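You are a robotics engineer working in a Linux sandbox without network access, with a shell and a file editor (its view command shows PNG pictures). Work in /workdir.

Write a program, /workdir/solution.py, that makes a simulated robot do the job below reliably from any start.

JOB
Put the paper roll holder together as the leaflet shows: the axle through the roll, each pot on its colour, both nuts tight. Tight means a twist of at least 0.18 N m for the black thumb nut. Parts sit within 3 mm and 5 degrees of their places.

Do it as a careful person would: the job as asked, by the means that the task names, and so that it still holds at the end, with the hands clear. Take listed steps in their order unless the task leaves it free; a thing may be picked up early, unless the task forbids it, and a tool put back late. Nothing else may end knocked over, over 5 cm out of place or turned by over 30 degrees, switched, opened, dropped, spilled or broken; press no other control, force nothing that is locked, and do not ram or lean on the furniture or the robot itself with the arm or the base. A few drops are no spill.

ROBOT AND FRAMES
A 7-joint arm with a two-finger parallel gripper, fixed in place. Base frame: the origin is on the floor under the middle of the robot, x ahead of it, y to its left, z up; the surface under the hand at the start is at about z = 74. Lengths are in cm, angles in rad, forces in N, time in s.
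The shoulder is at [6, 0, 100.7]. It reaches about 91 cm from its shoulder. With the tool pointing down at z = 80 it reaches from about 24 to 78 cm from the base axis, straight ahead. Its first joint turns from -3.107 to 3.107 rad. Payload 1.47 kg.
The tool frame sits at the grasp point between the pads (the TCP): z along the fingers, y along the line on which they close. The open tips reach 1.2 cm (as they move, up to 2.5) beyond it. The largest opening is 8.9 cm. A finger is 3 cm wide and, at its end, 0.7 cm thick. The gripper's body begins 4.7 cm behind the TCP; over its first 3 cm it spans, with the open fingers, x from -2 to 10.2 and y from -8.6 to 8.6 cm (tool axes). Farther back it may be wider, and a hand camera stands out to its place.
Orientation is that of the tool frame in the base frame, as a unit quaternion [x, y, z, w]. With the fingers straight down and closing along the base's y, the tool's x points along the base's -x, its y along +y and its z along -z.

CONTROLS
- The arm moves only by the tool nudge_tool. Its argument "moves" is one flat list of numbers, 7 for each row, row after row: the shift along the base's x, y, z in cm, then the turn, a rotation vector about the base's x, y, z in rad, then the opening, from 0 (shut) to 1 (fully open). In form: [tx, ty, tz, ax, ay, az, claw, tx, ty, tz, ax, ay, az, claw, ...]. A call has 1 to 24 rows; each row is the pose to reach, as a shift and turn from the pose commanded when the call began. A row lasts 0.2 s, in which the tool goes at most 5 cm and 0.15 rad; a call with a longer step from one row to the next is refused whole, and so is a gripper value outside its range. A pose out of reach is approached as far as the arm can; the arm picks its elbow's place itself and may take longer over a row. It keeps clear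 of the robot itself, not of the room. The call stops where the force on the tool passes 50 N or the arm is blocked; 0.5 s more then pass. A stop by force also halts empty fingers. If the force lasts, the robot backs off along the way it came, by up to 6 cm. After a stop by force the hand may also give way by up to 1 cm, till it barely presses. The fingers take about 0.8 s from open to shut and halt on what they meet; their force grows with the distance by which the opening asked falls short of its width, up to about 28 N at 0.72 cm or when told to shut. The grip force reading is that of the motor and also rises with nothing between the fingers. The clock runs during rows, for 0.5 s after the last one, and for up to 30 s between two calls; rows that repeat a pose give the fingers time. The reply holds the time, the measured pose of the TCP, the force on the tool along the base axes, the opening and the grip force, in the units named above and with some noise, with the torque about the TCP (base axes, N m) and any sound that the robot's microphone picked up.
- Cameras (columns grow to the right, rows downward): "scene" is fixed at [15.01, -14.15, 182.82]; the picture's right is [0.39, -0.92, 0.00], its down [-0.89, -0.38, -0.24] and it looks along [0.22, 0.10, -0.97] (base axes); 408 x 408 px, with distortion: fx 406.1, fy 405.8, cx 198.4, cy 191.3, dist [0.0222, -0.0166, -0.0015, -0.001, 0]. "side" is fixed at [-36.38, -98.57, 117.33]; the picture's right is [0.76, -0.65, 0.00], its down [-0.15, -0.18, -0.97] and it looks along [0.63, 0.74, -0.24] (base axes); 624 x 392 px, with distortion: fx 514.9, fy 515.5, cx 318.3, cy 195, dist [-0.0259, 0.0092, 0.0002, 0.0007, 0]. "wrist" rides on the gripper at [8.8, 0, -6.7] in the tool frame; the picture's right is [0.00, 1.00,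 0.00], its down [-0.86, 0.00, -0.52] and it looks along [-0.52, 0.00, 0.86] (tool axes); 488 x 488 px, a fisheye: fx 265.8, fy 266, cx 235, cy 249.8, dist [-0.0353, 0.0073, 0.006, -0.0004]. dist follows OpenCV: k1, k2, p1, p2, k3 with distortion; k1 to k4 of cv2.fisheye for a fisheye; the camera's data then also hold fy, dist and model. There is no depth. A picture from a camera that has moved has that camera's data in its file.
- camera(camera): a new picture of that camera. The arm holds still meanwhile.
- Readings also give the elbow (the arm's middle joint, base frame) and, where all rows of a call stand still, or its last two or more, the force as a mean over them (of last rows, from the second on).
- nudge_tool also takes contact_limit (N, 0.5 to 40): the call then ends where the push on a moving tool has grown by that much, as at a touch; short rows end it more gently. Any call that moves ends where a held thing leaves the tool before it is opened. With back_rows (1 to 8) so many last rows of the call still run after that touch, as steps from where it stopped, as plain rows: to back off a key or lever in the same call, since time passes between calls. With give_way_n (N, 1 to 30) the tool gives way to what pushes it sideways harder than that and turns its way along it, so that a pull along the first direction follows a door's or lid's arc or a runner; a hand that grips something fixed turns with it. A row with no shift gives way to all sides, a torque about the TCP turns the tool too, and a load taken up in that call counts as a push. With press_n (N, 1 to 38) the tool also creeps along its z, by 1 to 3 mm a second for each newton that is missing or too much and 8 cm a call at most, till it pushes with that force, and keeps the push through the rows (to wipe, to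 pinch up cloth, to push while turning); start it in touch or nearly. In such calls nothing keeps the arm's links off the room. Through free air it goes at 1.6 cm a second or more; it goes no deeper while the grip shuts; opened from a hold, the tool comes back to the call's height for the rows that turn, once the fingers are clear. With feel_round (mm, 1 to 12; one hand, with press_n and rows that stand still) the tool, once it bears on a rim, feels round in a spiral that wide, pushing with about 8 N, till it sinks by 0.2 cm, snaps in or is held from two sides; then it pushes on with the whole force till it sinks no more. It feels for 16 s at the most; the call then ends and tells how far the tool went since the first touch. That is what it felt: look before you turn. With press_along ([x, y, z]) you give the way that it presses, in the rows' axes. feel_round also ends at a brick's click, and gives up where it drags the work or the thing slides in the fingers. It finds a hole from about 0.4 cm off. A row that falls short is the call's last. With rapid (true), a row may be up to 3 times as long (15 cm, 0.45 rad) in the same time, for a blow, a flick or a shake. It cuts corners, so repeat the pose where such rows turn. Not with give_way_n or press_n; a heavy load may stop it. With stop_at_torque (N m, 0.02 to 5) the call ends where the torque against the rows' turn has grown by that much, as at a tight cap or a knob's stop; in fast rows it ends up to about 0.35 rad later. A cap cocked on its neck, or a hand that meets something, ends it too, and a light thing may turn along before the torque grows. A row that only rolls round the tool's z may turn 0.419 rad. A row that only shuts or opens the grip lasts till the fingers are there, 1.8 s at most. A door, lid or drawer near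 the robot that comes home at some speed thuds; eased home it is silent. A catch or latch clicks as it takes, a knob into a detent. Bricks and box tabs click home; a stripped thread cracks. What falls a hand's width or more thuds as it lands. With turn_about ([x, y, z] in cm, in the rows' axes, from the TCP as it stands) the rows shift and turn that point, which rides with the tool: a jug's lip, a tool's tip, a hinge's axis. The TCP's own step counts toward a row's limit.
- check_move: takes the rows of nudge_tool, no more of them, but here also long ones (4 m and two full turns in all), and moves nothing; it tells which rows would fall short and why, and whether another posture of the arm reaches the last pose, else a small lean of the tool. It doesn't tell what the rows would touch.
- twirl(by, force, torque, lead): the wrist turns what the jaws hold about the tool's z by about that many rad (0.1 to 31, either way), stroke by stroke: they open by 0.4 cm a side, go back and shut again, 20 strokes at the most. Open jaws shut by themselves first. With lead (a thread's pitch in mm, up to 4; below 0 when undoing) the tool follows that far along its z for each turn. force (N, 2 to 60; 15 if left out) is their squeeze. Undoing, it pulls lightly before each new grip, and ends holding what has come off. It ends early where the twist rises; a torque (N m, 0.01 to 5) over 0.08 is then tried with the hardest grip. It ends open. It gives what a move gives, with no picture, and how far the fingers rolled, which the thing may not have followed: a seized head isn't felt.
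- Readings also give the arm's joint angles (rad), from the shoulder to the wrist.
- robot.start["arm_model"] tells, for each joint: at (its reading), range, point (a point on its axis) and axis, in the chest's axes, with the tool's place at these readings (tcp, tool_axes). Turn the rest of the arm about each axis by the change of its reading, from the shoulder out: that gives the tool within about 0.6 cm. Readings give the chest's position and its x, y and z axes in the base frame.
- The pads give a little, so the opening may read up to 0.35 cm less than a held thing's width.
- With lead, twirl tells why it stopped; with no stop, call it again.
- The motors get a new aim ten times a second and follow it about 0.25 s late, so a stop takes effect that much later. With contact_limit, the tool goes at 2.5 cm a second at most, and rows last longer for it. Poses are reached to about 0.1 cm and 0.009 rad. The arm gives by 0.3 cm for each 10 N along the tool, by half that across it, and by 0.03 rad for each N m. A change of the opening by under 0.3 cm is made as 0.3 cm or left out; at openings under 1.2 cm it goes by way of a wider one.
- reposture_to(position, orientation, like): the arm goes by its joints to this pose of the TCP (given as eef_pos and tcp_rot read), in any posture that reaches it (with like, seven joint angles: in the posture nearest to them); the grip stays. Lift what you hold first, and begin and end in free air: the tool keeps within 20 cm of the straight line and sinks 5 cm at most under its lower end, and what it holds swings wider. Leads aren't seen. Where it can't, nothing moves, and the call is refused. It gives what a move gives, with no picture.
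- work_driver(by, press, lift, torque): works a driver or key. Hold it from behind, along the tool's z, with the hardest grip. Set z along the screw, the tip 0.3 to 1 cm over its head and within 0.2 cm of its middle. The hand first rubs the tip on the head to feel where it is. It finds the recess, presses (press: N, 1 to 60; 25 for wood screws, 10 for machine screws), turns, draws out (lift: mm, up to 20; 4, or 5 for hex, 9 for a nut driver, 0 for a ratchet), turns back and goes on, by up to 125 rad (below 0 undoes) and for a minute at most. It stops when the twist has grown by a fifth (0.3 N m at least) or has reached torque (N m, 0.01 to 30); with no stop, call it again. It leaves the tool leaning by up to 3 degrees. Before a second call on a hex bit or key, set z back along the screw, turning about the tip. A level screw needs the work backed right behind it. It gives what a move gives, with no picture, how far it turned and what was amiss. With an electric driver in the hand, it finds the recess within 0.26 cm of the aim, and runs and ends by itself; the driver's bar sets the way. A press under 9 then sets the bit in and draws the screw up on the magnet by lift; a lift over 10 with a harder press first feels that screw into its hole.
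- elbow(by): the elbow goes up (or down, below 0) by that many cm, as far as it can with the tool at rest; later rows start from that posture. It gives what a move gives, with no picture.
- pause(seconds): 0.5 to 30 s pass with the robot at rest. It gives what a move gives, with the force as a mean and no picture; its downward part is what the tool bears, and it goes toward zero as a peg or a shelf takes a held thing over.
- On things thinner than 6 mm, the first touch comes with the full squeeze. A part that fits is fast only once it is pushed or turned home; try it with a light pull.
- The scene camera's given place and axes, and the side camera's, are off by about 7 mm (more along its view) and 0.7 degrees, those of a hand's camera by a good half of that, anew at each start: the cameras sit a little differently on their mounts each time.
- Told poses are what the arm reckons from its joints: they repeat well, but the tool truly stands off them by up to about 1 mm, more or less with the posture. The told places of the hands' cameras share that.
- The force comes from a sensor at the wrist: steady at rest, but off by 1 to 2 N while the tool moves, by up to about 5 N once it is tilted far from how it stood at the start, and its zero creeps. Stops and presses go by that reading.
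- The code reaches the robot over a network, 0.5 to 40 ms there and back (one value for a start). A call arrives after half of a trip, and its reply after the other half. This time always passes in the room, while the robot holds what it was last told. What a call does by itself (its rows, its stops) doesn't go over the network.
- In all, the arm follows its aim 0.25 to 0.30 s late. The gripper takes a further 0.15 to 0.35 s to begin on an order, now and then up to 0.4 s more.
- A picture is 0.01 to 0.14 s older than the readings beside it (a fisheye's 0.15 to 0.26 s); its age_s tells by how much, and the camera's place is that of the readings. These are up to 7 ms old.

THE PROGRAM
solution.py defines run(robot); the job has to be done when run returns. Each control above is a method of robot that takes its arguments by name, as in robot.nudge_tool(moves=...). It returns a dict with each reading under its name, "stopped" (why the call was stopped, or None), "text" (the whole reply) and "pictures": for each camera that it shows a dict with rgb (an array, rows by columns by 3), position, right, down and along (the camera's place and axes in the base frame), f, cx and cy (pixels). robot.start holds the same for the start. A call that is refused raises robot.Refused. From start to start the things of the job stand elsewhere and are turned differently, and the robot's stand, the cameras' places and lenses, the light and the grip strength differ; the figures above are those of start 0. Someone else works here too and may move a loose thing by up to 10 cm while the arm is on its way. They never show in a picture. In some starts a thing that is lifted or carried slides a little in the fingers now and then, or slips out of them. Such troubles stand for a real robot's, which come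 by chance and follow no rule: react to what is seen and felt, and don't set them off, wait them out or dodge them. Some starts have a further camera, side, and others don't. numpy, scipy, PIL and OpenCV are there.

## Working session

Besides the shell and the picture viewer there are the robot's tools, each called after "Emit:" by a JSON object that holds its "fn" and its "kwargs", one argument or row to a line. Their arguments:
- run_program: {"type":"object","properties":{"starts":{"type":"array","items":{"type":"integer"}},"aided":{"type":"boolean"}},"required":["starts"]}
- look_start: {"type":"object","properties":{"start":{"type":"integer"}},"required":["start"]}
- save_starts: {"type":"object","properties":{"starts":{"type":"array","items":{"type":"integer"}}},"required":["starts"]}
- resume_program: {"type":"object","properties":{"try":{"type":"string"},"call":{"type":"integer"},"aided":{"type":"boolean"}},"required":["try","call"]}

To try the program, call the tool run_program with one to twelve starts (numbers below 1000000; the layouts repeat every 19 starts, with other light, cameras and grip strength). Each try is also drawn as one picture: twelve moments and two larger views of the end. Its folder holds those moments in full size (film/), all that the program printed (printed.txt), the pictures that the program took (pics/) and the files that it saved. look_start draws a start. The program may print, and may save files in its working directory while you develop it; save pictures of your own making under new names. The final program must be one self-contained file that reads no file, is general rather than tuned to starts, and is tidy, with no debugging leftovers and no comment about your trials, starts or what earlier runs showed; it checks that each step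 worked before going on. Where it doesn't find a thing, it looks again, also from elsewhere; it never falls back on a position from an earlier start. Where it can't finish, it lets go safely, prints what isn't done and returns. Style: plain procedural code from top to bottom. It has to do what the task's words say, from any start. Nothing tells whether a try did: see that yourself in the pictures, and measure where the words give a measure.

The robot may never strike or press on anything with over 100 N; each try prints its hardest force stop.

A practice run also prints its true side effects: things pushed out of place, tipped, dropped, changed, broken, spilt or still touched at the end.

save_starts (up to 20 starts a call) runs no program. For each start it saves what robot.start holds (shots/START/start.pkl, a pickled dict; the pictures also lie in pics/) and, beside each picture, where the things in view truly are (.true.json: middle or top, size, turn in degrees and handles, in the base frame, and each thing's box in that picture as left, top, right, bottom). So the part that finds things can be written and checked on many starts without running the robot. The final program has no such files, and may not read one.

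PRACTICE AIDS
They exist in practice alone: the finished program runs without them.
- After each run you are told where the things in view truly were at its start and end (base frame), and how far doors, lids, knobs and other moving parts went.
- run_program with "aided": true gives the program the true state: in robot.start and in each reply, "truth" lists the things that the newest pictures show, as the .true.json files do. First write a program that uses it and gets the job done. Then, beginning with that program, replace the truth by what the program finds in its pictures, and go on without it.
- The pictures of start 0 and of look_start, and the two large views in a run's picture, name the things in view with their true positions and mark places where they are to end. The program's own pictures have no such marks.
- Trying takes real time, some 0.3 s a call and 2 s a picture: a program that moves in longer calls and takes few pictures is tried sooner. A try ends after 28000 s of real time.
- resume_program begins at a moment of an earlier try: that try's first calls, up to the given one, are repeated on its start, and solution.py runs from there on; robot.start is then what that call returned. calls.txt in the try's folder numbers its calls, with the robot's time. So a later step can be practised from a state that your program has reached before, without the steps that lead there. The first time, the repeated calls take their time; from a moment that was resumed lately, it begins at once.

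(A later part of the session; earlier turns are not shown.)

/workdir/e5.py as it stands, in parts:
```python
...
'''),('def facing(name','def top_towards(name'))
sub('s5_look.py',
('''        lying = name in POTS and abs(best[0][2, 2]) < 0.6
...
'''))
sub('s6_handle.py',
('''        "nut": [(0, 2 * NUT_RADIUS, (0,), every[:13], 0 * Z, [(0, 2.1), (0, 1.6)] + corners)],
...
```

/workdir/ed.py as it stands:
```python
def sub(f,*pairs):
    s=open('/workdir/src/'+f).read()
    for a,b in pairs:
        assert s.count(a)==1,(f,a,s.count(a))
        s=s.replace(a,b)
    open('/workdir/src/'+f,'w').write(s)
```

```bash
cd /workdir; cat src/s5_*.py src/s6_*.py
```

```text
# ---------------------------------------------------------------- looking

def viewpoint(target, yaw, tilt, distance):
    """The tool pose at which the hand camera looks at a point from a distance."""
    return shift(*target) @ tool_down(yaw, tilt) @ shift(*-carry(state["eye"], distance * Z))


def look_down(angles, reach=50):
    """Pictures from high above the table, at these bearings."""
    views = []
    for angle in angles:
        spot = carry(shift(*SHOULDER[:2], state["table"]) @ turn(angle * Z), reach * X)
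        if travel(viewpoint(spot, angle, 0.54, 47)):
            views.append(take_view())
    return views


def look_at(target, count=2, distance=20, but=(), side=0 * Z):
    """Close pictures of a point from different sides, or from as near as can be to a given side."""
    options = list(product(np.arange(12) * PI / 6, (0.0, 0.35, 0.7, -0.3), (0, 9)))
    poses = np.array([viewpoint(target, yaw, tilt, distance + more) for yaw, tilt, more in options])
    eyes = (poses @ state["eye"])[:, :3, 3]
    costs = np.array([0.6 * abs(tilt) + 0.15 * more for _, tilt, more in options])
    costs += [0 if unhidden(eye, np.array([target]), places, but)[0] else 3 for eye in eyes]
    costs -= 6 * unit(eyes - target) @ side
    views = []
    for _ in range(count):
        total = costs + [0.25 * length(turn_of(pose @ inverse(state["aim"]))) for pose in poses]
        for view in views:
            total += 3 * ramp(length(unit(eyes - target) - unit(camera_of(view)[:3, 3] - target)), 0.8, 0)
        free = (pose for pose in poses[total.argsort()] if room_at(pose) > 2.5 and posture_for(pose) is not None)
        if any(travel(pose) for pose in islice(free, 4)):
            views.append(take_view())
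    return views


def set_place(name, pose):
    """Enters where a thing is, a round one with its y axis level; what is mounted on the base goes with that."""
    axis = round_axis(name)
    if axis is not None:
        pose = pose @ turn(np.arctan2(-pose[2, 1], pose[2, :3] @ np.cross(axis, Y)) * axis)
    if name == "base":
        places.update({part: pose @ inverse(places[name]) @ places[part] for part in state["mounted"]})
    places[name] = pose


def recheck(name, views):
    """Measures a thing's place on its level again; false if it should show in the pictures and does not."""
    if sum(len(edges_in(view, name, places[name], False)[0]) for view in views) < 30:
        return True
    doubt = (0.3, 0.3, 0.003, 0.001, 0.001, 0.015)
    pose, share, _ = max([best_fit(name, [places[name]], views, doubt, rough) for rough in (0, 1.0)],
                         key=lambda entry: entry[2])
    if share > GOOD - 0.08:
        set_place(name, pose)
    return share > GOOD - 0.08


def depth_of_mouth(name, pose, views):
    """How much a lying pot's upper end looks like a mouth, which darkens towards the eye; a bottom does the opposite."""
    disc = np.c_[np.vstack([circle(radius, corners=16) for radius in (0.6, 1.2, 1.8)]), np.full(48, POT_HEIGHT / 2)]
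    total = 0.0
    for view in views:
        sight = unit(carry(inverse(pose), camera_of(view)[:3, 3]) - POT_HEIGHT / 2 * Z)
        seen = disc[in_sight(view, carry(pose, disc), [name])]
        if sight[2] > 0.25 and len(seen) > 20:
            light = sample(view["image"], project(view, carry(pose, seen))).max(axis=1)
            total -= sight[2] * np.polyfit(seen[:, :2] @ unit(sight[:2]), np.log(light), 1)[0]
    return total


def right_way_round(name, pose, views):
    """The pose of a lying pot, after a look at each of its ends."""
    for side in (-1, 1):
        views = views + look_at(carry(pose, side * POT_HEIGHT / 2 * Z), 1, 18, [name], side * pose[:3, 2])
    pose = max(pose, pose @ flips(name)[0], key=lambda way: depth_of_mouth(name, way, views))
    return fit(name, pose, views, (0.1, 0.1, 0.05, 0.01, 0.01, 0.03), 0)


def measure(name, guess):
    """Takes close pictures round a guess and enters the poses of the thing and its neighbours, if it is there."""
    spot = guess[:3, 3]
    views = look_at(spot, 2, max(20, 10 + 1.2 * MODELS[name]["radius"]), [name])
    if not views:
        return False
    for other in list(places):
        near = distance_to(other, places[other], spot[None])[0] < 8
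        if near and other not in [name, "leaflet"] + state["mounted"]:
            recheck(other, views)
    best = refine(name, guess, views)
    if best[1] < 0.7:
        best = max([best] + [refine(name, start, views) for start in sweep(name, views, spot, 3, 1)],
                   key=lambda entry: entry[2])
    seated = [places["base"] @ seat for seat in seats(name) if gap(places["base"] @ seat, guess) < 0.5]
    best = rather(best_fit(name, seated, views, (0.1, 0.1, 0.03, 0.003, 0.003, 0.01), 0), best, 0.08)
    if best[1] > GOOD:
        pose = top_towards(name, best[0], guess[:3, 2])
        set_place(name, right_way_round(name, pose, views) if name in POTS and abs(pose[2, 2]) < 0.6 else pose)
        if name in ("roll", "axle", "bar") and "roll board" in places:
            state["homes"].setdefault(name, inverse(places["roll board"]) @ best[0])
    return best[1] > GOOD


def locate(name):
    """Measures where a thing lies; if it is not where it was, looks for it nearby and then all over the table."""
    if name in places and measure(name, places[name]):
        return
    spots = [places[other][:3, 3] for other in [name] + SUPPORTS[::-1] if other in places]
    if name not in SUPPORTS:
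        places.pop(name, None)
    for spot in spots:
        views = look_at(spot, 3, 32)
        if views and any(measure(name, guess) for guess in search(name, views, spot, 32)[:2]):
            return
    views = look_down(bearing(places["base"]) + np.linspace(-1.05, 1.05, 7), 58)
    if not (views and any(measure(name, guess) for guess in search(name, views, places["base"][:3, 3], 80)[:3])):
        raise Stuck("the %s is not to be seen" % name)


def find_base():
    """Finds the base from high above; gives the pictures of the table round it."""
    start = bearing(state["aim"])
    for aside in np.array([0, 0.6, 1.2, -0.6, 1.8, -1.2]) * (-1 if start > 0.3 else 1):
        views = look_down([start + aside], 45)
        for guess in sweep("base", views, SHOULDER, 85, 1) if views else []:
            colours = [paint_at(views, colour, carry(guess, [(x, RECESS_Y, -0.5)])) for colour, x in RECESS_X.items()]
            if np.sum(colours) < 1.8:
                continue
            places["base"] = guess
            side = 1 if start + aside < bearing(guess) else -1
            views += look_down(bearing(guess) + side * np.linspace(-0.72, 0.72, 5))
            calibrate(views, 3)
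            if agreement("base", places["base"], views)[0] > 0.6:
                return views
            places.clear()
            state.update(mount=np.eye(4), table=TABLE)
    raise Stuck("the base is not to be seen")


def touch_base():
    """The height of the base's top, felt with the shut finger tips."""
    spot = places["base"][:3, 3]
    pose = shift(*spot) @ shift(z=tip_reach(0)) @ tool_down(bearing(places["base"]) + PI / 2)
    set_opening(0)
    height = spot[2]
    if travel(moved(pose, 4 * Z)):
        if not move(moved(pose, 0.7 * Z), 0.6, contact_limit=4) and move(moved(pose, -0.7 * Z), 0.08, contact_limit=3):
            state["reading"] = state["robot"].pause(seconds=0.5)
            height = tool_pose()[2, 3] - tip_reach(0) + TIP_GIVE
        move_by(6 * Z)
    set_opening(FULL_OPENING)
    return height


def enter(names, views, radius, near="base"):
    """Searches the pictures for things of one sort and enters those that show."""
    for name, pose in zip(names, search(names[0], views, places[near][:3, 3], radius, len(names))):
        set_place(name, pose)


def survey():
    """Finds the base, sets the camera right by it, and enters roughly where all else is."""
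    views = find_base()
    enter(["leaflet"], views, 45)
    if "leaflet" not in places:
        enter(["leaflet"], views + look_down(bearing(places["base"]) + np.array([-0.25, 0.25]), 64), 55)
    close = look_at(places["base"][:3, 3], 3, 28)
    calibrate(views + close, 1)
    places["base"][2, 3] = touch_base()
    calibrate(views + close, 0, 0.01)
    state["calibrated"] = True
    for name in ("bar", "roll"):
        enter([name], views, 70)
        if name not in places:
            locate(name)
    middle = shift(*between(places["bar"], places["roll"], 0.5)[:2, 3], state["table"])
    for name in ("roll board", "axle"):
        guess = middle @ turn(heading(places["bar"][:3, 0]) * Z) @ rests(name)[0][0]
        pose = refine(name, moved(guess, BOARD_THICK * Z * (name == "axle")), views, 0)[0]
        if pose is not None:
            set_place(name, pose)
    enter(["parts board"], views, 70)
    if "parts board" not in places:
        enter(["parts board"], look_down(bearing(places["base"]) + np.linspace(-1.05, 1.05, 4), 54), 70)
    if "parts board" in places:
        views = views[1:] + look_at(places["parts board"][:3, 3], 3, 32)
        recheck("parts board", views)
    for names in [[name] for name in POTS] + [CHEEKS, NUTS]:
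        enter(names, views, *((38, "parts board") if "parts board" in places else (70, "base")))
    state["holes"] = [places[name] for name in CHEEKS if name in places]


# ---------------------------------------------------------------- taking hold and putting down
# A grip is a thing's pose in the tool frame. A goal is a thing's pose together with the
# step that leads from there back to where its straight way in begins.

PLAY = 0.5          # the gap between an open finger and the thing
STAND_OFF = 6.0     # how far back the hand begins and ends its way to a grip
MOST_LEAN = 1.1


@lru_cache(maxsize=None)
def grips(name, awkward=False):
    """The ways to hold a thing, the plainest first: grip, width between the pads, cost.

    The awkward ones, near an end or an edge, serve only to get a thing out of a tight spot.
    """
    every, few = sorted(range(-11, 13), key=abs), (0, 1, -1, 2, -2)
    corners = [(x, 1.95) for x in (0.6, -0.6, 1.1, -1.1)]
    # Cost, width, the frame in the thing that is gripped, quarter turns about its z, pitches in
    # 15 degree steps, and the x and z of its origin between the pads.
    rows = {
        "pot": [(0, 2 * POT_RADIUS, shift(z=0.8), (0,), every, [(0, 0.3), (0, 1.1)]),
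                (0.6, 2 * POT_RADIUS, shift(z=-1), (0,), every[9:], [(0, 0.8), (0, 1.6)])],
        "cheek": [(0, CHEEK_THICK, shift(z=1), (1, 3), every, [(0, 0), (0, 1.4)]),
                  (0.8, CHEEK_WIDTH, shift(z=2), (0, 2), every, [(0, 0.5), (0, 1.85)] + corners)],
        "roll": [(0, 2 * ROLL_RADIUS, shift(1.5), (0,), few, [(0, 0.6), (0, 1.4)])],
        "axle": [(0, 2 * AXLE_RADIUS, shift(-2.6), (0,), (2,), [(0, 1.6)]),
                 (2, 2 * AXLE_RADIUS, shift(-2.6), (0,), (0, 1), [(0, 1.2), (0, 2.0), (0.8, 2.1)])],
        "bar": [(0, BAR_WIDTH, shift(2), (0,), few, [(0, 1.5), (0, 2.15)])],
        "nut": [(0, 2 * NUT_RADIUS, shift(), (0,), every, [(0, 2.1), (0, 1.6)] + corners + [(1.2, 2.15), (-1.2, 2.15)])],
    }[kind_of(name)]
    if awkward:
        _, width, _, quarters, pitches, spots = rows[0]
        ends = {"roll": (5, 8.5), "axle": (6, 10), "bar": (6, 9.5, 12.5)}.get(kind_of(name), ())
        rows += [(0.2 * x, width, shift(x), quarters, few, spots + [(0, 2.0)]) for x in ends]
        rows += [(1.5, width, shift(), quarters, pitches, [(0, 3.2 if name in CHEEKS else 1.85)])]
        rows += [(4, CHEEK_HEIGHT, shift(0, y) @ turn(PI / 2 * X), (0, 2), (6, -6), [(0, 0.9), (0, 1.2)])
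                 for y in (-1, 1) if name in CHEEKS]
    result = []
    for cost, width, frame, quarters, pitches, spots in rows:
        for quarter, pitch, (rank, (x, z)) in product(quarters, pitches, enumerate(spots)):
            grip = shift(x, 0, z) @ inverse(frame @ tool_down(quarter * PI / 2, pitch * PI / 12))
            if distance_to(name, grip, hand_cloud(width + 2 * PLAY)).min() > min(0.35, (FULL_OPENING - width) / 3):
                result.append((grip, width, cost + 0.04 * abs(pitch) + 0.25 * rank))
    return result


def holds(name, goals, grip, facing=None):
    """The tool poses that give a grip on a thing at any of the goals, and a rough cost of each."""
    poses = np.array([pose for pose, _ in goals])
    tools = (poses[:, None] @ symmetries(name) @ inverse(grip)).reshape(-1, 4, 4)
    lean, roll = np.arccos(np.clip(-tools[:, 2, 2], -1, 1)), abs(tools[:, 2, 1])
    costs = lean + 2 * roll - 0.1 * (tools[:, :2, 0] * unit(tools[:, :2, 3] - SHOULDER[:2])).sum(axis=1) + 0.1
    if facing is not None:
        costs += 1.5 * length(tools[:, :3, 0] - facing)
    return tools, np.where((lean < MOST_LEAN + 0.15 * bool(held)) & (roll < 0.55), costs, np.inf)


def strain(name, tool, width, lead):
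    """What little room or a nearly straight wrist costs at a tool pose and on its ways; infinite if it won't do."""
    ends = [tool, tool @ shift(z=-STAND_OFF), moved(tool, lead)]
    hand, least = hand_cloud(width + 2 * PLAY), 0.0 if held else 0.15
    if not all(within_reach(pose) for pose in ends):
        return np.inf
    if clearance(carry(tool, np.vstack([hand, hand_parts(round(width, 1))[0]])), [name]) < least:
        return np.inf
    way = [tool @ shift(z=-0.8), tool @ shift(z=-3), moved(tool, lead / 2)] + ends[1:]
    room = clearance(np.vstack([carry(pose, hand) for pose in way]), [name])
    postures = [posture_for(pose) for pose in ends] if room > least + 0.05 else [None]
    if any(joints is None for joints in postures):
        return np.inf
    return 2.5 * max(0.0, 0.7 - room) + 2 * max(0.0, 0.25 - min(abs(joints[5]) for joints in postures))


def best_hold(name, goals, grip, width, limit=np.inf, facing=None):
    """The cheapest tool pose below a limit for a grip at any of the goals: cost, pose and the goal's index."""
    tools, costs = holds(name, goals, grip, facing)
    best = (limit, None, None)
    for index in costs.argsort():
        if costs[index] >= best[0]:
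            break
        which = index // len(symmetries(name))
        cost = costs[index] + strain(name, tools[index], width, goals[which][1])
        if cost < best[0] - 1e-6:
            best = (cost, tools[index], which)
    return best


def plan(name, pose, goals, choices):
    """The best grip that suits both a thing's pose and one of the goals: grip, width, tool pose, goal's index."""
    start = [(pose, 5 * Z)]
    least = [[holds(name, ends, grip)[1].min() for ends in (start, goals)] for grip, _, _ in choices]
    best, bound = None, np.inf
    for (grip, width, cost), (take, put) in sorted(zip(choices, least), key=lambda pair: pair[0][2] + sum(pair[1])):
        if cost + take + put >= bound:
            break
        take, tool, _ = best_hold(name, start, grip, width, bound - cost - put)
        if tool is not None:
            put, end, which = best_hold(name, goals, grip, width, bound - cost - take)
            if end is not None:
                best, bound = (grip, width, tool, which), cost + take + put
    return best


def goals_on(anchor, goals):
    """Goals that are given in another thing's frame, in the robot's frame."""
    return [(places[anchor] @ pose, places[anchor][:3, :3] @ lead) for pose, lead in goals]


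def load():
    """The name of the thing between the fingers."""
    return next(iter(held))


def holding():
    return bool(held) and state["reading"]["opening"] > 0.6 * state["width"]


def regauge(view):
    """Measures how the load sits in the fingers; it may have slid in them."""
    name, tool = load(), view["tool"]
    pose = tool @ state["grip"]
    starts = [moved(pose, 0.15 * tool[:3, :3] @ aside) for aside in (0 * X, X, Y, Z, -X, -Y, -Z)]
    same = best_fit(name, starts, [view], (0.15, 0.15, 0.15, 0.003, 0.015, 0.003), 0, tool)
    grip = inverse(tool) @ same[0] if same[1] > 0.7 else state["grip"]
    if same[1] < 0.88:
        starts = [tool @ moved(inverse(tool) @ moved(pose, -fall * Z), 0, spin * Y)
                  for fall in np.arange(0, 5.5 if name in CHEEKS else 3, 0.35) for spin in np.arange(-3, 4) * 0.11]
        slid = best_fit(name, starts, [view], (1, 0.1, 1, 0.003, 0.3, 0.003), 0.3, tool)
        if name in CHEEKS and 0 < slid[1] < 0.8:
            slid = rather(slid, best_fit(name, slid[:1], [view], (1, 0.2, 1, 0.03, 0.3, 0.02), 0.7, tool), 0.15)
        pads = carry(tool, hand_parts(round(state["width"], 1))[0])
        clear = slid[1] > GOOD and rather(same, slid, 0.1 if slid[1] > 0.9 else 0.2) is slid
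        if clear and distance_to(name, slid[0], pads).min() < 0.25:
            grip = state["grip"] = inverse(tool) @ slid[0]
    held.update({part: grip @ inverse(held[name]) @ held[part] for part in held})


def axle_offset():
    """How far along the roll the axle's middle is from the roll's; infinite unless it lies in the core."""
    pose = inverse(places["roll"]) @ places["axle"]
    return pose[0, 3] if length(pose[1:3, 3]) < 0.7 and abs(pose[0, 0]) > 0.99 else np.inf


def pick(name, grip, width, tool):
    """Takes a thing, after a last look at it, and lifts it clear."""
    set_opening(width + 2 * PLAY)
    if not travel(tool @ shift(z=-STAND_OFF)):
        raise Stuck("there is no way to the %s" % name)
    before = places[name]
    pose, share, _ = best_fit(name, [before], [take_view()], (0.1, 0.1, 0.003, 0.001, 0.001, 0.003), 0)
    if share < 0.3 or gap(pose, before) > 0.35:
        raise Stuck("the %s has moved" % name)
    tool = pose @ inverse(before) @ tool
    if move(tool @ shift(z=-4)) or move(tool, 0.5, contact_limit=6):
        raise Stuck("the hand met something on its way to the %s" % name)
    if not -0.7 < set_opening(0) - width < 0.35:
        set_opening(width + 2 * PLAY)
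        if name in NUTS:
            state["misses"].append(places.pop(name))
        raise Stuck("the fingers missed the %s" % name)
    state.update(grip=grip, width=width, origin=tool)
    held[name] = grip
    if name == "roll" and abs(axle_offset()) < ROLL_LENGTH:
        held["axle"] = inverse(tool) @ pose @ inverse(before) @ places.pop("axle")
    del places[name]
    if move_by(2 * Z, 0.7) or move_by(2 * Z) or not holding():
        raise Stuck("the %s did not come up" % name)
    regauge(take_view())


def bring(anchor, goals, facing=None):
    """Carries the load to where its way in begins and looks there; gives the tool's pose at the goal."""
    looks = 0
    for _ in range(5):
        ends = goals_on(anchor, goals)
        _, tool, which = best_hold(load(), ends, held[load()], state["width"], facing=facing)
        if tool is None:
            break
        hover = moved(tool, ends[which][1])
        near = gap(hover, state["aim"]) < 1.2 and length(turn_of(hover @ inverse(state["aim"]))) < 0.06
        arrived = not move(hover, 1.0) if near else travel(hover)
        if not holding():
            break
        if arrived and near and looks:
            return tool
        view = take_view()
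        regauge(view)
        if arrived:
            if not recheck(anchor, [view]) and anchor in ("base", "roll") and not looks:
                if "roll" in held:
                    break
                locate(anchor)
            goals, facing, looks = [goals[which]], tool[:3, 0], looks + 1
    raise Stuck("the %s did not get to its place" % load())


def lower(tool, depth):
    """Lowers the load until it bears; gives how much too high it then is."""
    if not move(moved(tool, (depth + 0.5) * Z), 0.5, contact_limit=5):
        move(moved(tool, -0.3 * Z), 0.2, contact_limit=5)
    if not holding():
        raise Stuck("the %s slipped out" % load())
    return tool_pose()[2, 3] - tool[2, 3]


def release():
    """Lets the load go where it is and draws the hand back."""
    for name in list(held):
        set_place(name, state["aim"] @ held.pop(name))
    set_opening(state["width"] + 2 * PLAY)
    move(state["aim"] @ shift(z=-STAND_OFF), 1.5)


def free_spots(name):
    """Two flat places with room for a thing, as an anchor and a pose on it; near the robot if possible."""
    spots = [("base", shift(x, -3)) for x in (0, -4, 4)]
    spots += [("parts board", shift(x, y)) for x in (-9, -3, 3, 9) for y in (-7, 0, 7) if "parts board" in places]
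    rated = []
    for anchor, spot in spots:
        pose = places[anchor] @ spot @ shift(z=1.5)
        rooms = [distance_to(other, places[other], pose[None, :3, 3])[0]
                 for other in places if other not in SUPPORTS + [name]]
        room = min(rooms + [gap(pose, hole) - 1 for hole in state["holes"]], default=20) - MODELS[name]["radius"]
        if room > 1 or kind_of(name) in ("roll", "axle", "bar"):
            awkward = abs(length((pose[:3, 3] - SHOULDER)[:2]) - 45) + 0.7 * length(spot[:3, 3])
            rated.append((min(room, 7) - 0.15 * awkward, anchor, spot))
    return [entry[1:] for entry in sorted(rated, key=lambda entry: -entry[0])[:2]]


def stops(name, spot, ways):
    """Goals at which a thing can be left on a flat spot, lying in one of some ways."""
    result = []
    for way, yaw in product(ways, np.arange(12) * PI / 6):
        pose = turn(yaw * Z) @ way
        height = 0.05 - carry(pose, MODELS[name]["corners"])[:, 2].min() + 0.4 * (name in NUTS)
        result.append((spot @ moved(pose, height * Z), 3 * Z))
    return result


def parking(name):
    """Where a thing can be left for a while, as anchors with goals, the most useful first.

    A long thing goes back to its own rest. A nut is best left top up, or tipped so that it
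    falls that way; else on its edge, from where it can be turned further; else upside down.
    """
    homes = [("roll board", [(state["homes"][name], 4 * Z)])] if name in state["homes"] else []
    if name in NUTS:
        groups = [[turn(np.radians(tip) * X) for tip in tips] for tips in ((0, 15, 30, 45), (90,), (180,))]
    else:
        ways = [rest @ flip for rest, _ in rests(name) for flip in [np.eye(4)] + flips(name)]
        groups = [{tuple(way[2, :3].round()): way for way in ways if way[2, 2] > -0.5}.values()]
    return homes + [(anchor, stops(name, spot, ways)) for ways in groups for anchor, spot in free_spots(name)]


def put_down(anchor, goals):
    lower(bring(anchor, goals), 0.3)
    release()


def rearrange(name, goals, choices):
    """Lays a thing down elsewhere in such a way that it can be taken to one of its goals from there."""
    for anchor, ends in parking(name):
        ends = [end for end in ends if name in NUTS or plan(name, places[anchor] @ end[0], goals, choices)]
        way = plan(name, places[name], goals_on(anchor, ends), grips(name, True)) if ends else None
        if way is not None:
            pick(name, *way[:3])
            return put_down(anchor, ends if name in NUTS else [ends[way[3]]])
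    raise Stuck("there is no room to take hold of the %s" % name)


def free_hand():
    """After a mishap: puts the load down, or notes where it fell, and draws the hand back."""
    if holding():
        regauge(take_view())
        for anchor, ends in parking(load()):
            with suppress(Stuck):
                if holding():
                    return put_down(anchor, ends)
    with suppress(Stuck):
        if holding():
            travel(moved(state["origin"], 4 * Z))
            move_by(-30 * Z, 0.5, contact_limit=4)
            return release()
    for name in list(held):
        pose = state["aim"] @ held.pop(name)
        pose[2, 3] = level_at(pose[None, :3, 3])[0] + rests(name)[-1][0][2, 3]
        set_place(name, pose)
        set_opening(state["width"] + 2 * PLAY)
    if room_at(state["aim"]) < 2:
        move(state["aim"] @ shift(z=-STAND_OFF), 1.5)
```

```bash
cd /workdir; cat src/s7_*.py
```

```text
# ---------------------------------------------------------------- the steps of the leaflet
# Each step looks at how its part lies, does the next thing that is needed, and tells
# whether it found the part finished.

# How far above its seat a part is brought, and how deep its seat is from there.
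WAYS_IN = {"pot": (0, RECESS_DEPTH), "cheek": (0, SLOT_DEPTH), "roll": (0, NOTCH_DEPTH + 0.4),
           "bar": (0.65, STUD_HEIGHT - WASHER - 0.65), "nut": (NUT_TRAVEL, 0.32)}
SAG = CORE_RADIUS - AXLE_RADIUS


def seats(name):
    """The free places on the base where a part belongs."""
    kind = kind_of(name)
    axle = CHEEK_HEIGHT - SLOT_DEPTH - NOTCH_DEPTH + AXLE_RADIUS
    poses = {
        "pot": [shift(x, RECESS_Y, POT_HEIGHT / 2 - RECESS_DEPTH) for colour, x in RECESS_X.items() if colour in name],
        "cheek": [turn(half * Z) @ shift(-SLOT_X, 0, CHEEK_HEIGHT / 2 - SLOT_DEPTH) for half in (0, PI)],
        "axle": [shift(z=axle)],
        "roll": [shift(z=axle - SAG)],
        "bar": [shift(0, STUD_Y, WASHER + BAR_THICK / 2)],
        "nut": [shift(x, STUD_Y, WASHER + BAR_THICK + NUT_HEIGHT / 2) for x in (-STUD_X, STUD_X)],
    }.get(kind, [])
    twins = [places[other] for other in state["mounted"] if kind_of(other) == kind]
    return [pose for pose in poses if all(gap(places["base"] @ pose, twin) > 2 for twin in twins)]


def goals_for(name):
    above, depth = WAYS_IN[kind_of(name)]
    return [(moved(seat, above * Z), (depth + 2.5) * Z) for seat in seats(name)]


def seat_under(name, within=(0.3, 0.3, 0.3)):
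    """The seat in which a part sits, true within so much along the base's axes; None if it sits in none."""
    pose = inverse(places["base"]) @ places[name]
    for seat in seats(name):
        twist = min(length(turn_of(inverse(seat @ way) @ pose)) for way in symmetries(name))
        if twist < 0.16 and length((pose - seat)[:3, 3] / within) < 1:
            return seat
    return None


def take(name, anchor, goals, choices):
    """Picks a part up in a grip that suits a goal. If there is none, it only lays it down better and tells so."""
    ends = goals_on(anchor, goals)
    way = plan(name, places[name], ends, choices)
    if way is None:
        rearrange(name, ends, choices)
    else:
        pick(name, *way[:3])
    return way is not None


def sink(tool):
    """Lowers the load into its seat and feels round for that if it bears too soon; else lifts it again."""
    hover, depth = state["aim"], WAYS_IN[kind_of(load())][1]
    first = lower(tool, depth)
    if min(0.3, 0.5 * depth) < first < depth + 1.2:
        follow([state["aim"]] * 3, press_n=12, feel_round=3, press_along=[0, 0, -1])
    last = tool_pose()[2, 3] - tool[2, 3]
    if holding() and (last < min(0.6 * depth, 1.0) or first - last > 0.75 * depth):
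        return True
    move_by((hover - state["aim"])[2, 3] * Z, 0.5)
    return False


def mount(name):
    """Sets a pot, a cheek or the bar into its seat."""
    locate(name)
    if seat_under(name) is not None:
        return True
    if take(name, "base", goals_for(name), grips(name)):
        if not any(sink(bring("base", goals_for(name))) for _ in range(3)):
            raise Stuck("the %s does not go into its seat" % name)
        release()
    return False


def axle_in(roll, views, reach):
    """The axle's pose in a roll, by the ends that stick out; None if none shows."""
    starts = [moved(roll @ shift(x), -SAG * Z) for x in np.arange(-reach, reach + 0.1, 0.3)]
    pose, _, merit = best_fit("axle", starts, views, (1, 0.1, 0.1, 0.001, 0.003, 0.003), 0, roll)
    return pose if merit > 2 else None


def find_axle():
    """Measures where the axle is, in the roll or outside it."""
    if "axle" not in places or state["threaded"]:
        views = []
        for side in (-1, 1):
            views += look_at(carry(places["roll"], side * AXLE_LENGTH / 2 * X), 1, 18, ["axle"])
        recheck("roll", views)
        pose = axle_in(places["roll"], views, 12)
        if pose is not None:
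            return set_place("axle", pose)
    state["threaded"] = False
    return locate("axle")


def feed_axle():
    """Leads the axle half way into the roll."""
    goals = [(turn(half * Z) @ shift(0.2 - ROLL_LENGTH / 2), -14.2 * np.cos(half) * X) for half in (0, PI)]
    if not take("axle", "roll", goals, grips("axle")):
        return False
    for y, z in ((0, 0), (0, 0.2), (0, -0.2), (0.2, 0), (-0.2, 0), (0, 0.4), (0, -0.4)):
        tool = bring("roll", goals)
        hover, roll = state["aim"], places["roll"]
        aside = roll[:3, :3] @ (0, y, z)
        stopped = move(moved(hover, aside)) or move(moved(between(hover, tool, 0.27), aside), 0.3, contact_limit=2.5)
        if not stopped and recheck("roll", [take_view()]) and gap(roll, places["roll"]) < 0.5:
            if not move(tool, 0.8, contact_limit=4):
                state["threaded"] = True
                release()
                return True
        if not holding():
            break
        move(hover, 1.0)
    raise Stuck("the axle does not go into the roll")


def push_axle():
    """Pushes the axle to the middle of the roll with a corner of the shut fingers."""
    offset = axle_offset()
    end = places["roll"] @ turn((offset > 0) * PI * Z) @ shift(-AXLE_LENGTH / 2, 0, -SAG - 0.1)
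    lead = -(abs(offset) + 1.5) * end[:3, 0]
    for lean, pitch, way in product((0, 0.3, -0.3, 0.6, -0.6), (0, 0.25, 0.5), (1, -1)):
        tool = end @ turn(lean * X) @ tool_down((way < 0) * PI, way * pitch) @ shift(-1.5 * way, 0, -tip_reach(0))
        if strain("axle", tool, 0, lead) < np.inf:
            set_opening(0)
            if travel(moved(tool, lead + 4 * Z)) and not move(moved(tool, lead), 0.5, contact_limit=5):
                move(tool, 0.5, contact_limit=5)
                move_by(0.6 * unit(lead))
                places["axle"] = moved(places["axle"], abs(offset) * end[:3, 0])
                state["threaded"] = True
                move_by(6 * Z)
                return
    raise Stuck("there is no way to push the axle in")


def hang_roll():
    """Lowers the held roll so that the axle's ends go into the cheeks, and slides it to the middle."""
    for _ in range(3):
        tool = bring("base", goals_for("roll"))
        view = take_view()
        axle = axle_in(view["tool"] @ held["roll"], [view], 1.2)
        if axle is not None:
            held["axle"] = inverse(view["tool"]) @ axle
        offset = (inverse(places["base"]) @ tool @ held["axle"])[0, 3]
        if abs(offset) > 0.75:
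            break
        aside = np.clip(offset, -0.5, 0.5) * places["base"][:3, 0]
        if not move_by(-aside) and sink(moved(tool, -aside)):
            move_by(SAG * Z)
            move_by(aside, 0.15, contact_limit=4)
            move_by(-SAG * Z, 0.1, contact_limit=3)
            state["hangs"] += 1
            return release()
    raise Stuck("the axle does not go into the cheeks")


def mount_roll(name):
    """Puts the axle through the roll and hangs both in the cheeks, the roll in the middle."""
    locate(name)
    if seat_under(name, (1.2, 0.35, 0.35)) is None:
        find_axle()
    else:
        set_place("axle", places["base"] @ seats("axle")[0])
        if abs(axle_offset()) < 0.1 + 0.15 * state["hangs"]:
            state["mounted"].append("axle")
            return True
    offset = abs(axle_offset())
    if offset < 0.55 or seat_under("axle") is not None:
        if take(name, "base", goals_for(name), grips(name)):
            hang_roll()
    elif name in state["homes"] and gap(places["roll board"] @ state["homes"][name], places[name]) > 4:
        rearrange(name, goals_on("base", goals_for(name)), grips(name))
    elif offset < ROLL_LENGTH / 2 + 1 or feed_axle():
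        push_axle()
    return False


def free_turn(spot):
    """The tool's pose over a spot with the last joint at zero, and the widest free range of that joint."""
    tool = shift(*spot) @ tool_down(bearing(shift(*spot)))
    joints = posture_for(tool)
    if joints is None:
        raise Stuck("a stud is out of reach")
    tool = tool @ turn(-joints[6] * Z)
    hand = hand_cloud(2 * NUT_RADIUS + 2 * PLAY)
    widest, angles = [0.0], []
    for angle in np.linspace(-2.7, 2.7, 28):
        free = clearance(carry(tool @ turn(angle * Z), hand), NUTS + ["base", "bar"]) > 0.5
        angles = angles + [angle] if free else []
        widest = max(widest, angles, key=len)
    return tool, widest[0], widest[-1]


def roll_to(angle, **options):
    """Turns the tool about its own axis until the last joint has an angle; gives the turn and why it stopped."""
    start, before = state["aim"], state["reading"]["joint angles"][6]
    steps = np.linspace(0, angle - before, int(abs(angle - before) / 0.38) + 2)[1:]
    stopped = follow([start @ turn(step * Z) for step in steps], **options)
    return state["reading"]["joint angles"][6] - before, stopped


def start_nut(name):
    """Sets the held nut on a stud and turns it until its thread holds against a light pull.

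    The thread takes from one side only: a nut that slides down the stud is upside down.
    """
    goals = goals_for(name)
    which = best_hold(name, goals_on("base", goals), held[name], state["width"])[2] or 0
    loose = 0
    for _ in range(4):
        tool, first, last = free_turn(carry(places["base"] @ goals[which][0], 1.5 * Z))
        tool = bring("base", [goals[which]], (tool @ turn(first * Z))[:3, 0])
        if tool[2, 2] > -0.997 or abs(held[name][0, 3]) > 0.3:
            break
        hover, unloaded = state["aim"], state["reading"]["contact_force"][2]
        if sink(tool):
            roll_to(last, stop_at_torque=0.12)
            for _ in range(9):
                move_by(0.05 * Z)
                if state["reading"]["contact_force"][2] < unloaded - 2:
                    move_by(-0.08 * Z)
                    return set_place(name, state["aim"] @ held.pop(name))
            move_by((hover - state["aim"])[2, 3] * Z, 0.5)
            loose += 1
        if loose == 2 and holding():
            state["grip"] = held[name] = held[name] @ turn(PI * X)
            raise Stuck("the %s is upside down" % name)
    raise Stuck("the %s does not catch the thread" % name)


def screw_down(name):
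    """Runs the nut between the fingers down its stud, stroke by stroke, and tightens it."""
    _, first, last = free_turn(state["aim"][:3, 3] - NUT_TRAVEL * Z)
    turned, total, stopped = 0.0, 0.0, None
    while not stopped and total < 3 * PI * NUT_TRAVEL / NUT_PITCH:
        set_opening(2 * NUT_RADIUS + 2 * PLAY)
        move_by(-turned * NUT_PITCH / (2 * PI) * Z, contact_limit=3)
        if roll_to(first)[1] or set_opening(0) < NUT_RADIUS:
            break
        turned, stopped = roll_to(last, stop_at_torque=0.12)
        total += max(turned, 1)
    if total >= 3 * PI * NUT_TRAVEL / NUT_PITCH and not stopped:
        places[name] = places[name] @ turn(PI * X)
    for torque in (0.27, 0.22, 0.19) if stopped else ():
        set_opening(2 * NUT_RADIUS + 2 * PLAY)
        roll_to((first + last) / 2)
        command("twirl", None, by=1.2, lead=10 * NUT_PITCH, torque=torque)
        if "torque asked for" in state["reading"]["text"]:
            state["tight"].append(name)
            break
    set_opening(2 * NUT_RADIUS + 2 * PLAY)
    move_by(STAND_OFF * Z, 1.5)


def mount_nut(name):
    """Screws a nut onto a stud until it is tight."""
    locate(name)
    if name in state["tight"] and seat_under(name) is not None:
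        return True
    straight = grips(name)[:1]
    seat = seat_under(name, (0.5, 0.5, NUT_TRAVEL + 0.1))
    if seat is not None:
        height = straight[0][0][2, 3] + places[name][2, 3]
        tool, first, last = free_turn([*(places["base"] @ seat)[:2, 3], height])
        tool = tool @ turn((first + last) / 2 * Z)
        set_opening(2 * NUT_RADIUS + 2 * PLAY)
        if not travel(moved(tool, STAND_OFF * Z)) or move(tool, 0.5, contact_limit=5):
            raise Stuck("there is no way to the %s" % name)
    elif take(name, "base", goals_for(name), straight):
        start_nut(name)
    else:
        return False
    screw_down(name)
    return False


def work(names, step):
    """Repeats a step on each of some parts until it is finished; after a mishap the next part has its turn."""
    queue = [name for name in names if name not in state["mounted"]]
    queue.sort(key=lambda name: places[name][2, 2] if name in places else 2)
    for _ in range(10 + 6 * len(queue)):
        if not queue:
            return
        try:
            if step(queue[0]):
                state["mounted"].append(queue.pop(0))
        except (Stuck, state["robot"].Refused) as trouble:
            print("Setback:", trouble)
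            free_hand()
            locate("base")
            queue.append(queue.pop(0))
    if queue:
        raise Stuck("giving up on the " + " and the ".join(queue))


def inspect():
    """Looks the work over, and strikes from the mounted parts those that no longer show where they were."""
    views = look_at(places["base"][:3, 3], 3, 30)
    recheck("base", views)
    for name in [name for name in state["mounted"] if name != "axle"]:
        if best_fit(name, [places[name]], views, (0.1, 0.1, 0.1, 0.01, 0.01, 0.01), 0)[1] < 0.35:
            state["mounted"].remove(name)
    if "roll" not in state["mounted"]:
        state["mounted"] = [name for name in state["mounted"] if name != "axle"]


def run(robot):
    begin(robot)
    parts = POTS + CHEEKS + ["axle", "roll", "bar"] + NUTS
    try:
        survey()
        for last in (False, True):
            work(POTS, mount)
            work(CHEEKS, mount)
            work(["roll"], mount_roll)
            work(["bar"], mount)
            work(NUTS, mount_nut)
            if not last:
                inspect()
    except (Stuck, robot.Refused) as trouble:
        print("Stopped:", trouble)
        free_hand()
    move(lifted(state["aim"], 20, 8))
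    missing = [name for name in parts if name not in state["mounted"]]
    print("Not done: " + ", ".join(missing) if missing else "The paper roll holder is put together.")
```

View /workdir/start0/pics/000_scene.png

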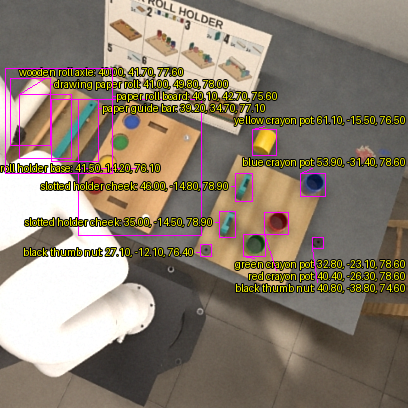

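View /workdir/start0/pics/000_side.png

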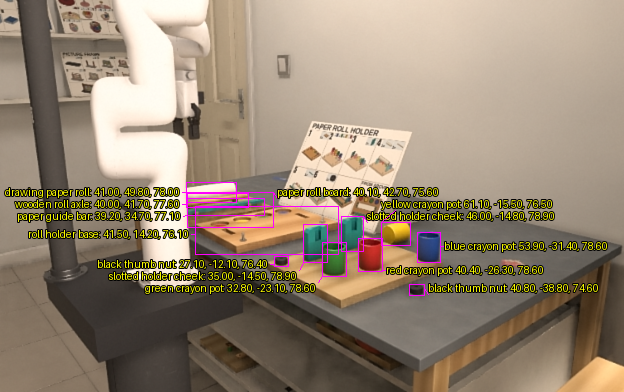

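```bash
cd /workdir; diff -r src src_025 | head; ls runs | tail -30; ls pics | head -30; cat src/hooks.py
```

```text
022_start125
022_start127
022_start128
022_start129
022_start130
023_start200
023_start201
023_start202
023_start203
023_start204
023_start205
023_start206
023_start207
023_start208
023_start209
023_start210
023_start211
024_start127
025_start212
025_start213
025_start214
025_start215
025_start216
025_start217
025_start218
025_start221
025_start222
025_start226
025_start227
025_start228


np.set_printoptions(precision=2,suppress=True,linewidth=200)
import pickle,time as _time,traceback as _tb
LOG=open('log.txt','w'); _n=[0,0]; _T={}
def log(*a):
    LOG.write('[%d t%.0f c%.0f] '%(_n[1],state['reading']['time'],_time.process_time())+' '.join(str(x) for x in a)+'\n'); LOG.flush()
def desc(p): return '%s yaw%.1f tilt%.1f'%(p[:3,3],np.degrees(heading(p[:3,0])),np.degrees(np.arccos(np.clip(p[2,2],-1,1))))
def tdesc(t): return '%s hd%.0f lean%.0f'%(t[:3,3],np.degrees(heading(t[:3,0])),np.degrees(np.arccos(-t[2,2].clip(-1,1))))
_KEY={'base':'holder base','leaflet':'leaflet','bar':'guide bar','roll':'drawing','axle':'axle','board':'board','cheek':'cheek','nut':'nut'}
def terr(n,p):
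    T=[t for t in state.get('truth') or [] if (n.split()[0]+' crayon' if 'pot' in n else _KEY[kind_of(n)]) in t['name']]
    if not T: return ''
    t=min(T,key=lambda t:length(np.array(t['centre'])-p[:3,3]))
    return 'ERR%s y%s t%s'%(p[:3,3]-t['centre'],t['yaw'],t['tilt'])
_command=command
def command(control,aim,**a):
    s=_command(control,aim,**a); _n[1]+=1; r=state['reading']
    LOG.write('   . %d %s %s t%.0f %s F%s M%s w%.2f j%.2f %s\n'%(_n[1],control,{k:v for k,v in a.items() if k not in('moves','position','like','orientation')} or '',r['time'],np.array(r['eef_pos']),np.array(r['contact_force']),np.array(r['moment']),r['opening'],r['joint angles'][6],'J%s '%np.array(r['joint angles'][:6])+(r['stopped'] or '')+(' || '+r['text'].split('chest axes')[-1][55:600].replace('\n',' | ') if control=='twirl' or 'feel_round' in a or 'sound' in r['text'] or 'microphone' in r['text'] else ''))); LOG.flush(); return s
def take_view():
    state["reading"] = state["robot"].pause(seconds=0.5)
    r=state["robot"].camera(camera="wrist"); _n[1]+=2
    d=dict(state['reading']); d.update(r); d.update(places=dict(places),held=dict(held),state={k:(list(v) if isinstance(v,list) else v) for k,v in state.items() if k not in('robot','reading','truth')},mount=state['mount'],table=state['table'],calibrated=state['calibrated'])
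    pickle.dump(d,open('v%03d.pkl'%_n[0],'wb')); LOG.write('   . %d view v%03d\n'%(_n[1],_n[0])); _n[0]+=1
    state['truth']=r.get('truth')
    return make_view(r["pictures"]["wrist"], tool_pose(), state["reading"]["opening"])
def _wrap(name,after=None,before=None):
    f=globals()[name]
    def g(*a,**k):
        if before: before(*a,**k)
        r=f(*a,**k)
        if after: after(r,*a,**k)
        return r
    globals()[name]=g
def _snap(tag):
    pickle.dump(dict(places=dict(places),held=dict(held),state={k:v for k,v in state.items() if k not in('robot','reading','truth')}),open('state%04d.pkl'%_n[1],'wb')); log('==== STEP',tag)
_last={}
_wrap('refine',lambda r,n,*a,**k:_last.update(share=r[1]))
_wrap('survey',lambda r:[log('survey',n,desc(p)) for n,p in places.items()])
_wrap('measure',lambda r,n,g:log('measure',n,r,'%.2f'%_last.get('share',0),*((desc(places[n]),terr(n,places[n])) if r else (desc(g),))))
_wrap('recheck',lambda r,n,v:log(' recheck',n,r,desc(places[n]),terr(n,places[n])) if n in('base','roll') or not r else 0)
_wrap('regauge',lambda r,v:log(' regauge',load(),held[load()][:3,3],terr(load(),v['tool']@held[load()])))
_wrap('pick',None,lambda n,g,w,t:log('pick',n,w,g[:3,3],tdesc(t)))
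_wrap('bring',lambda r,*a,**k:log('brought',load(),tdesc(r)))
_wrap('lower',lambda r,*a:log('lower short %.2f'%r))
_wrap('sink',lambda r,*a:log('sink',r))
_wrap('travel',lambda r,g:0 if r else log(' travel failed',tdesc(g)))
_wrap('axle_in',lambda r,roll,*a:log('axle_in',None if r is None else ((inverse(roll)@r)[:3,3],terr('axle',r))))
_wrap('free_turn',lambda r,*a:log('free_turn',r[1:]))
for _f in ('rearrange','free_hand','release','inspect','feed_axle','push_axle','screw_down'): _wrap(_f,None,lambda *a,_f=_f:log(_f,*a[:1]))
for _f in ('mount','mount_roll','mount_nut'): _wrap(_f,lambda r,n:log('DONE',n) if r else 0,_snap)
_print=print
class Abort(Exception): pass
def print(*a):
    log('PRINT',*a); _print(*a)
def _limit(n):
    if state['reading']['time']>LIMIT: raise Abort()
LIMIT=4500
for _f in ('mount','mount_roll','mount_nut'): _wrap(_f,None,_limit)
_wrap('rather',lambda r,a,b,m:log('  slid? %.2f %.2f'%(a[1],b[1])) if held and sys._getframe(2).f_code.co_name=='regauge' else 0)
import sys
_run=run
def run(robot):
    try: _run(robot)
    except Abort: log('ABORT'); _print('ABORT')
    except Exception: log(_tb.format_exc()); raise
```

```bash
cd /workdir; python3 - <<'E'
from ed import sub
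sub('s5_look.py',('''"""How much a lying pot's upper end looks like a mouth, which darkens towards the eye; a bottom does the opposite."""''','''"""How much a lying pot's upper end looks like a mouth, which darkens towards the eye, unlike a bottom."""'''))
sub('s6_handle.py',('''    corners = [(x, 1.95) for x in (0.6, -0.6, 1.1, -1.1)]
''','''    corners = [(x, 1.95) for x in (0.6, -0.6, 1.1, -1.1)]
    tips = [(1.2, 2.15), (-1.2, 2.15)]
'''),('''+ corners + [(1.2, 2.15), (-1.2, 2.15)])],''','''+ corners + tips)],'''))
E
cat src/s[1-9]_*.py > solution.py; python3 -c "import ast;ast.parse(open('solution.py').read())"; awk 'length>120{print FILENAME": "FNR": "length}' solution.py; wc -l solution.py; python3 -m pyflakes solution.py 2>&1 | head; grep -nE 'open\(|pickle|truth|import ' solution.py; cp solution.py final_026.py
```

```text
1907 solution.py
python3.13: No module named pyflakes
7:from contextlib import suppress
8:from functools import lru_cache
9:from itertools import islice, product
11:import cv2
12:import numpy as np
13:from scipy.spatial import ConvexHull
14:from scipy.spatial.transform import Rotation
```

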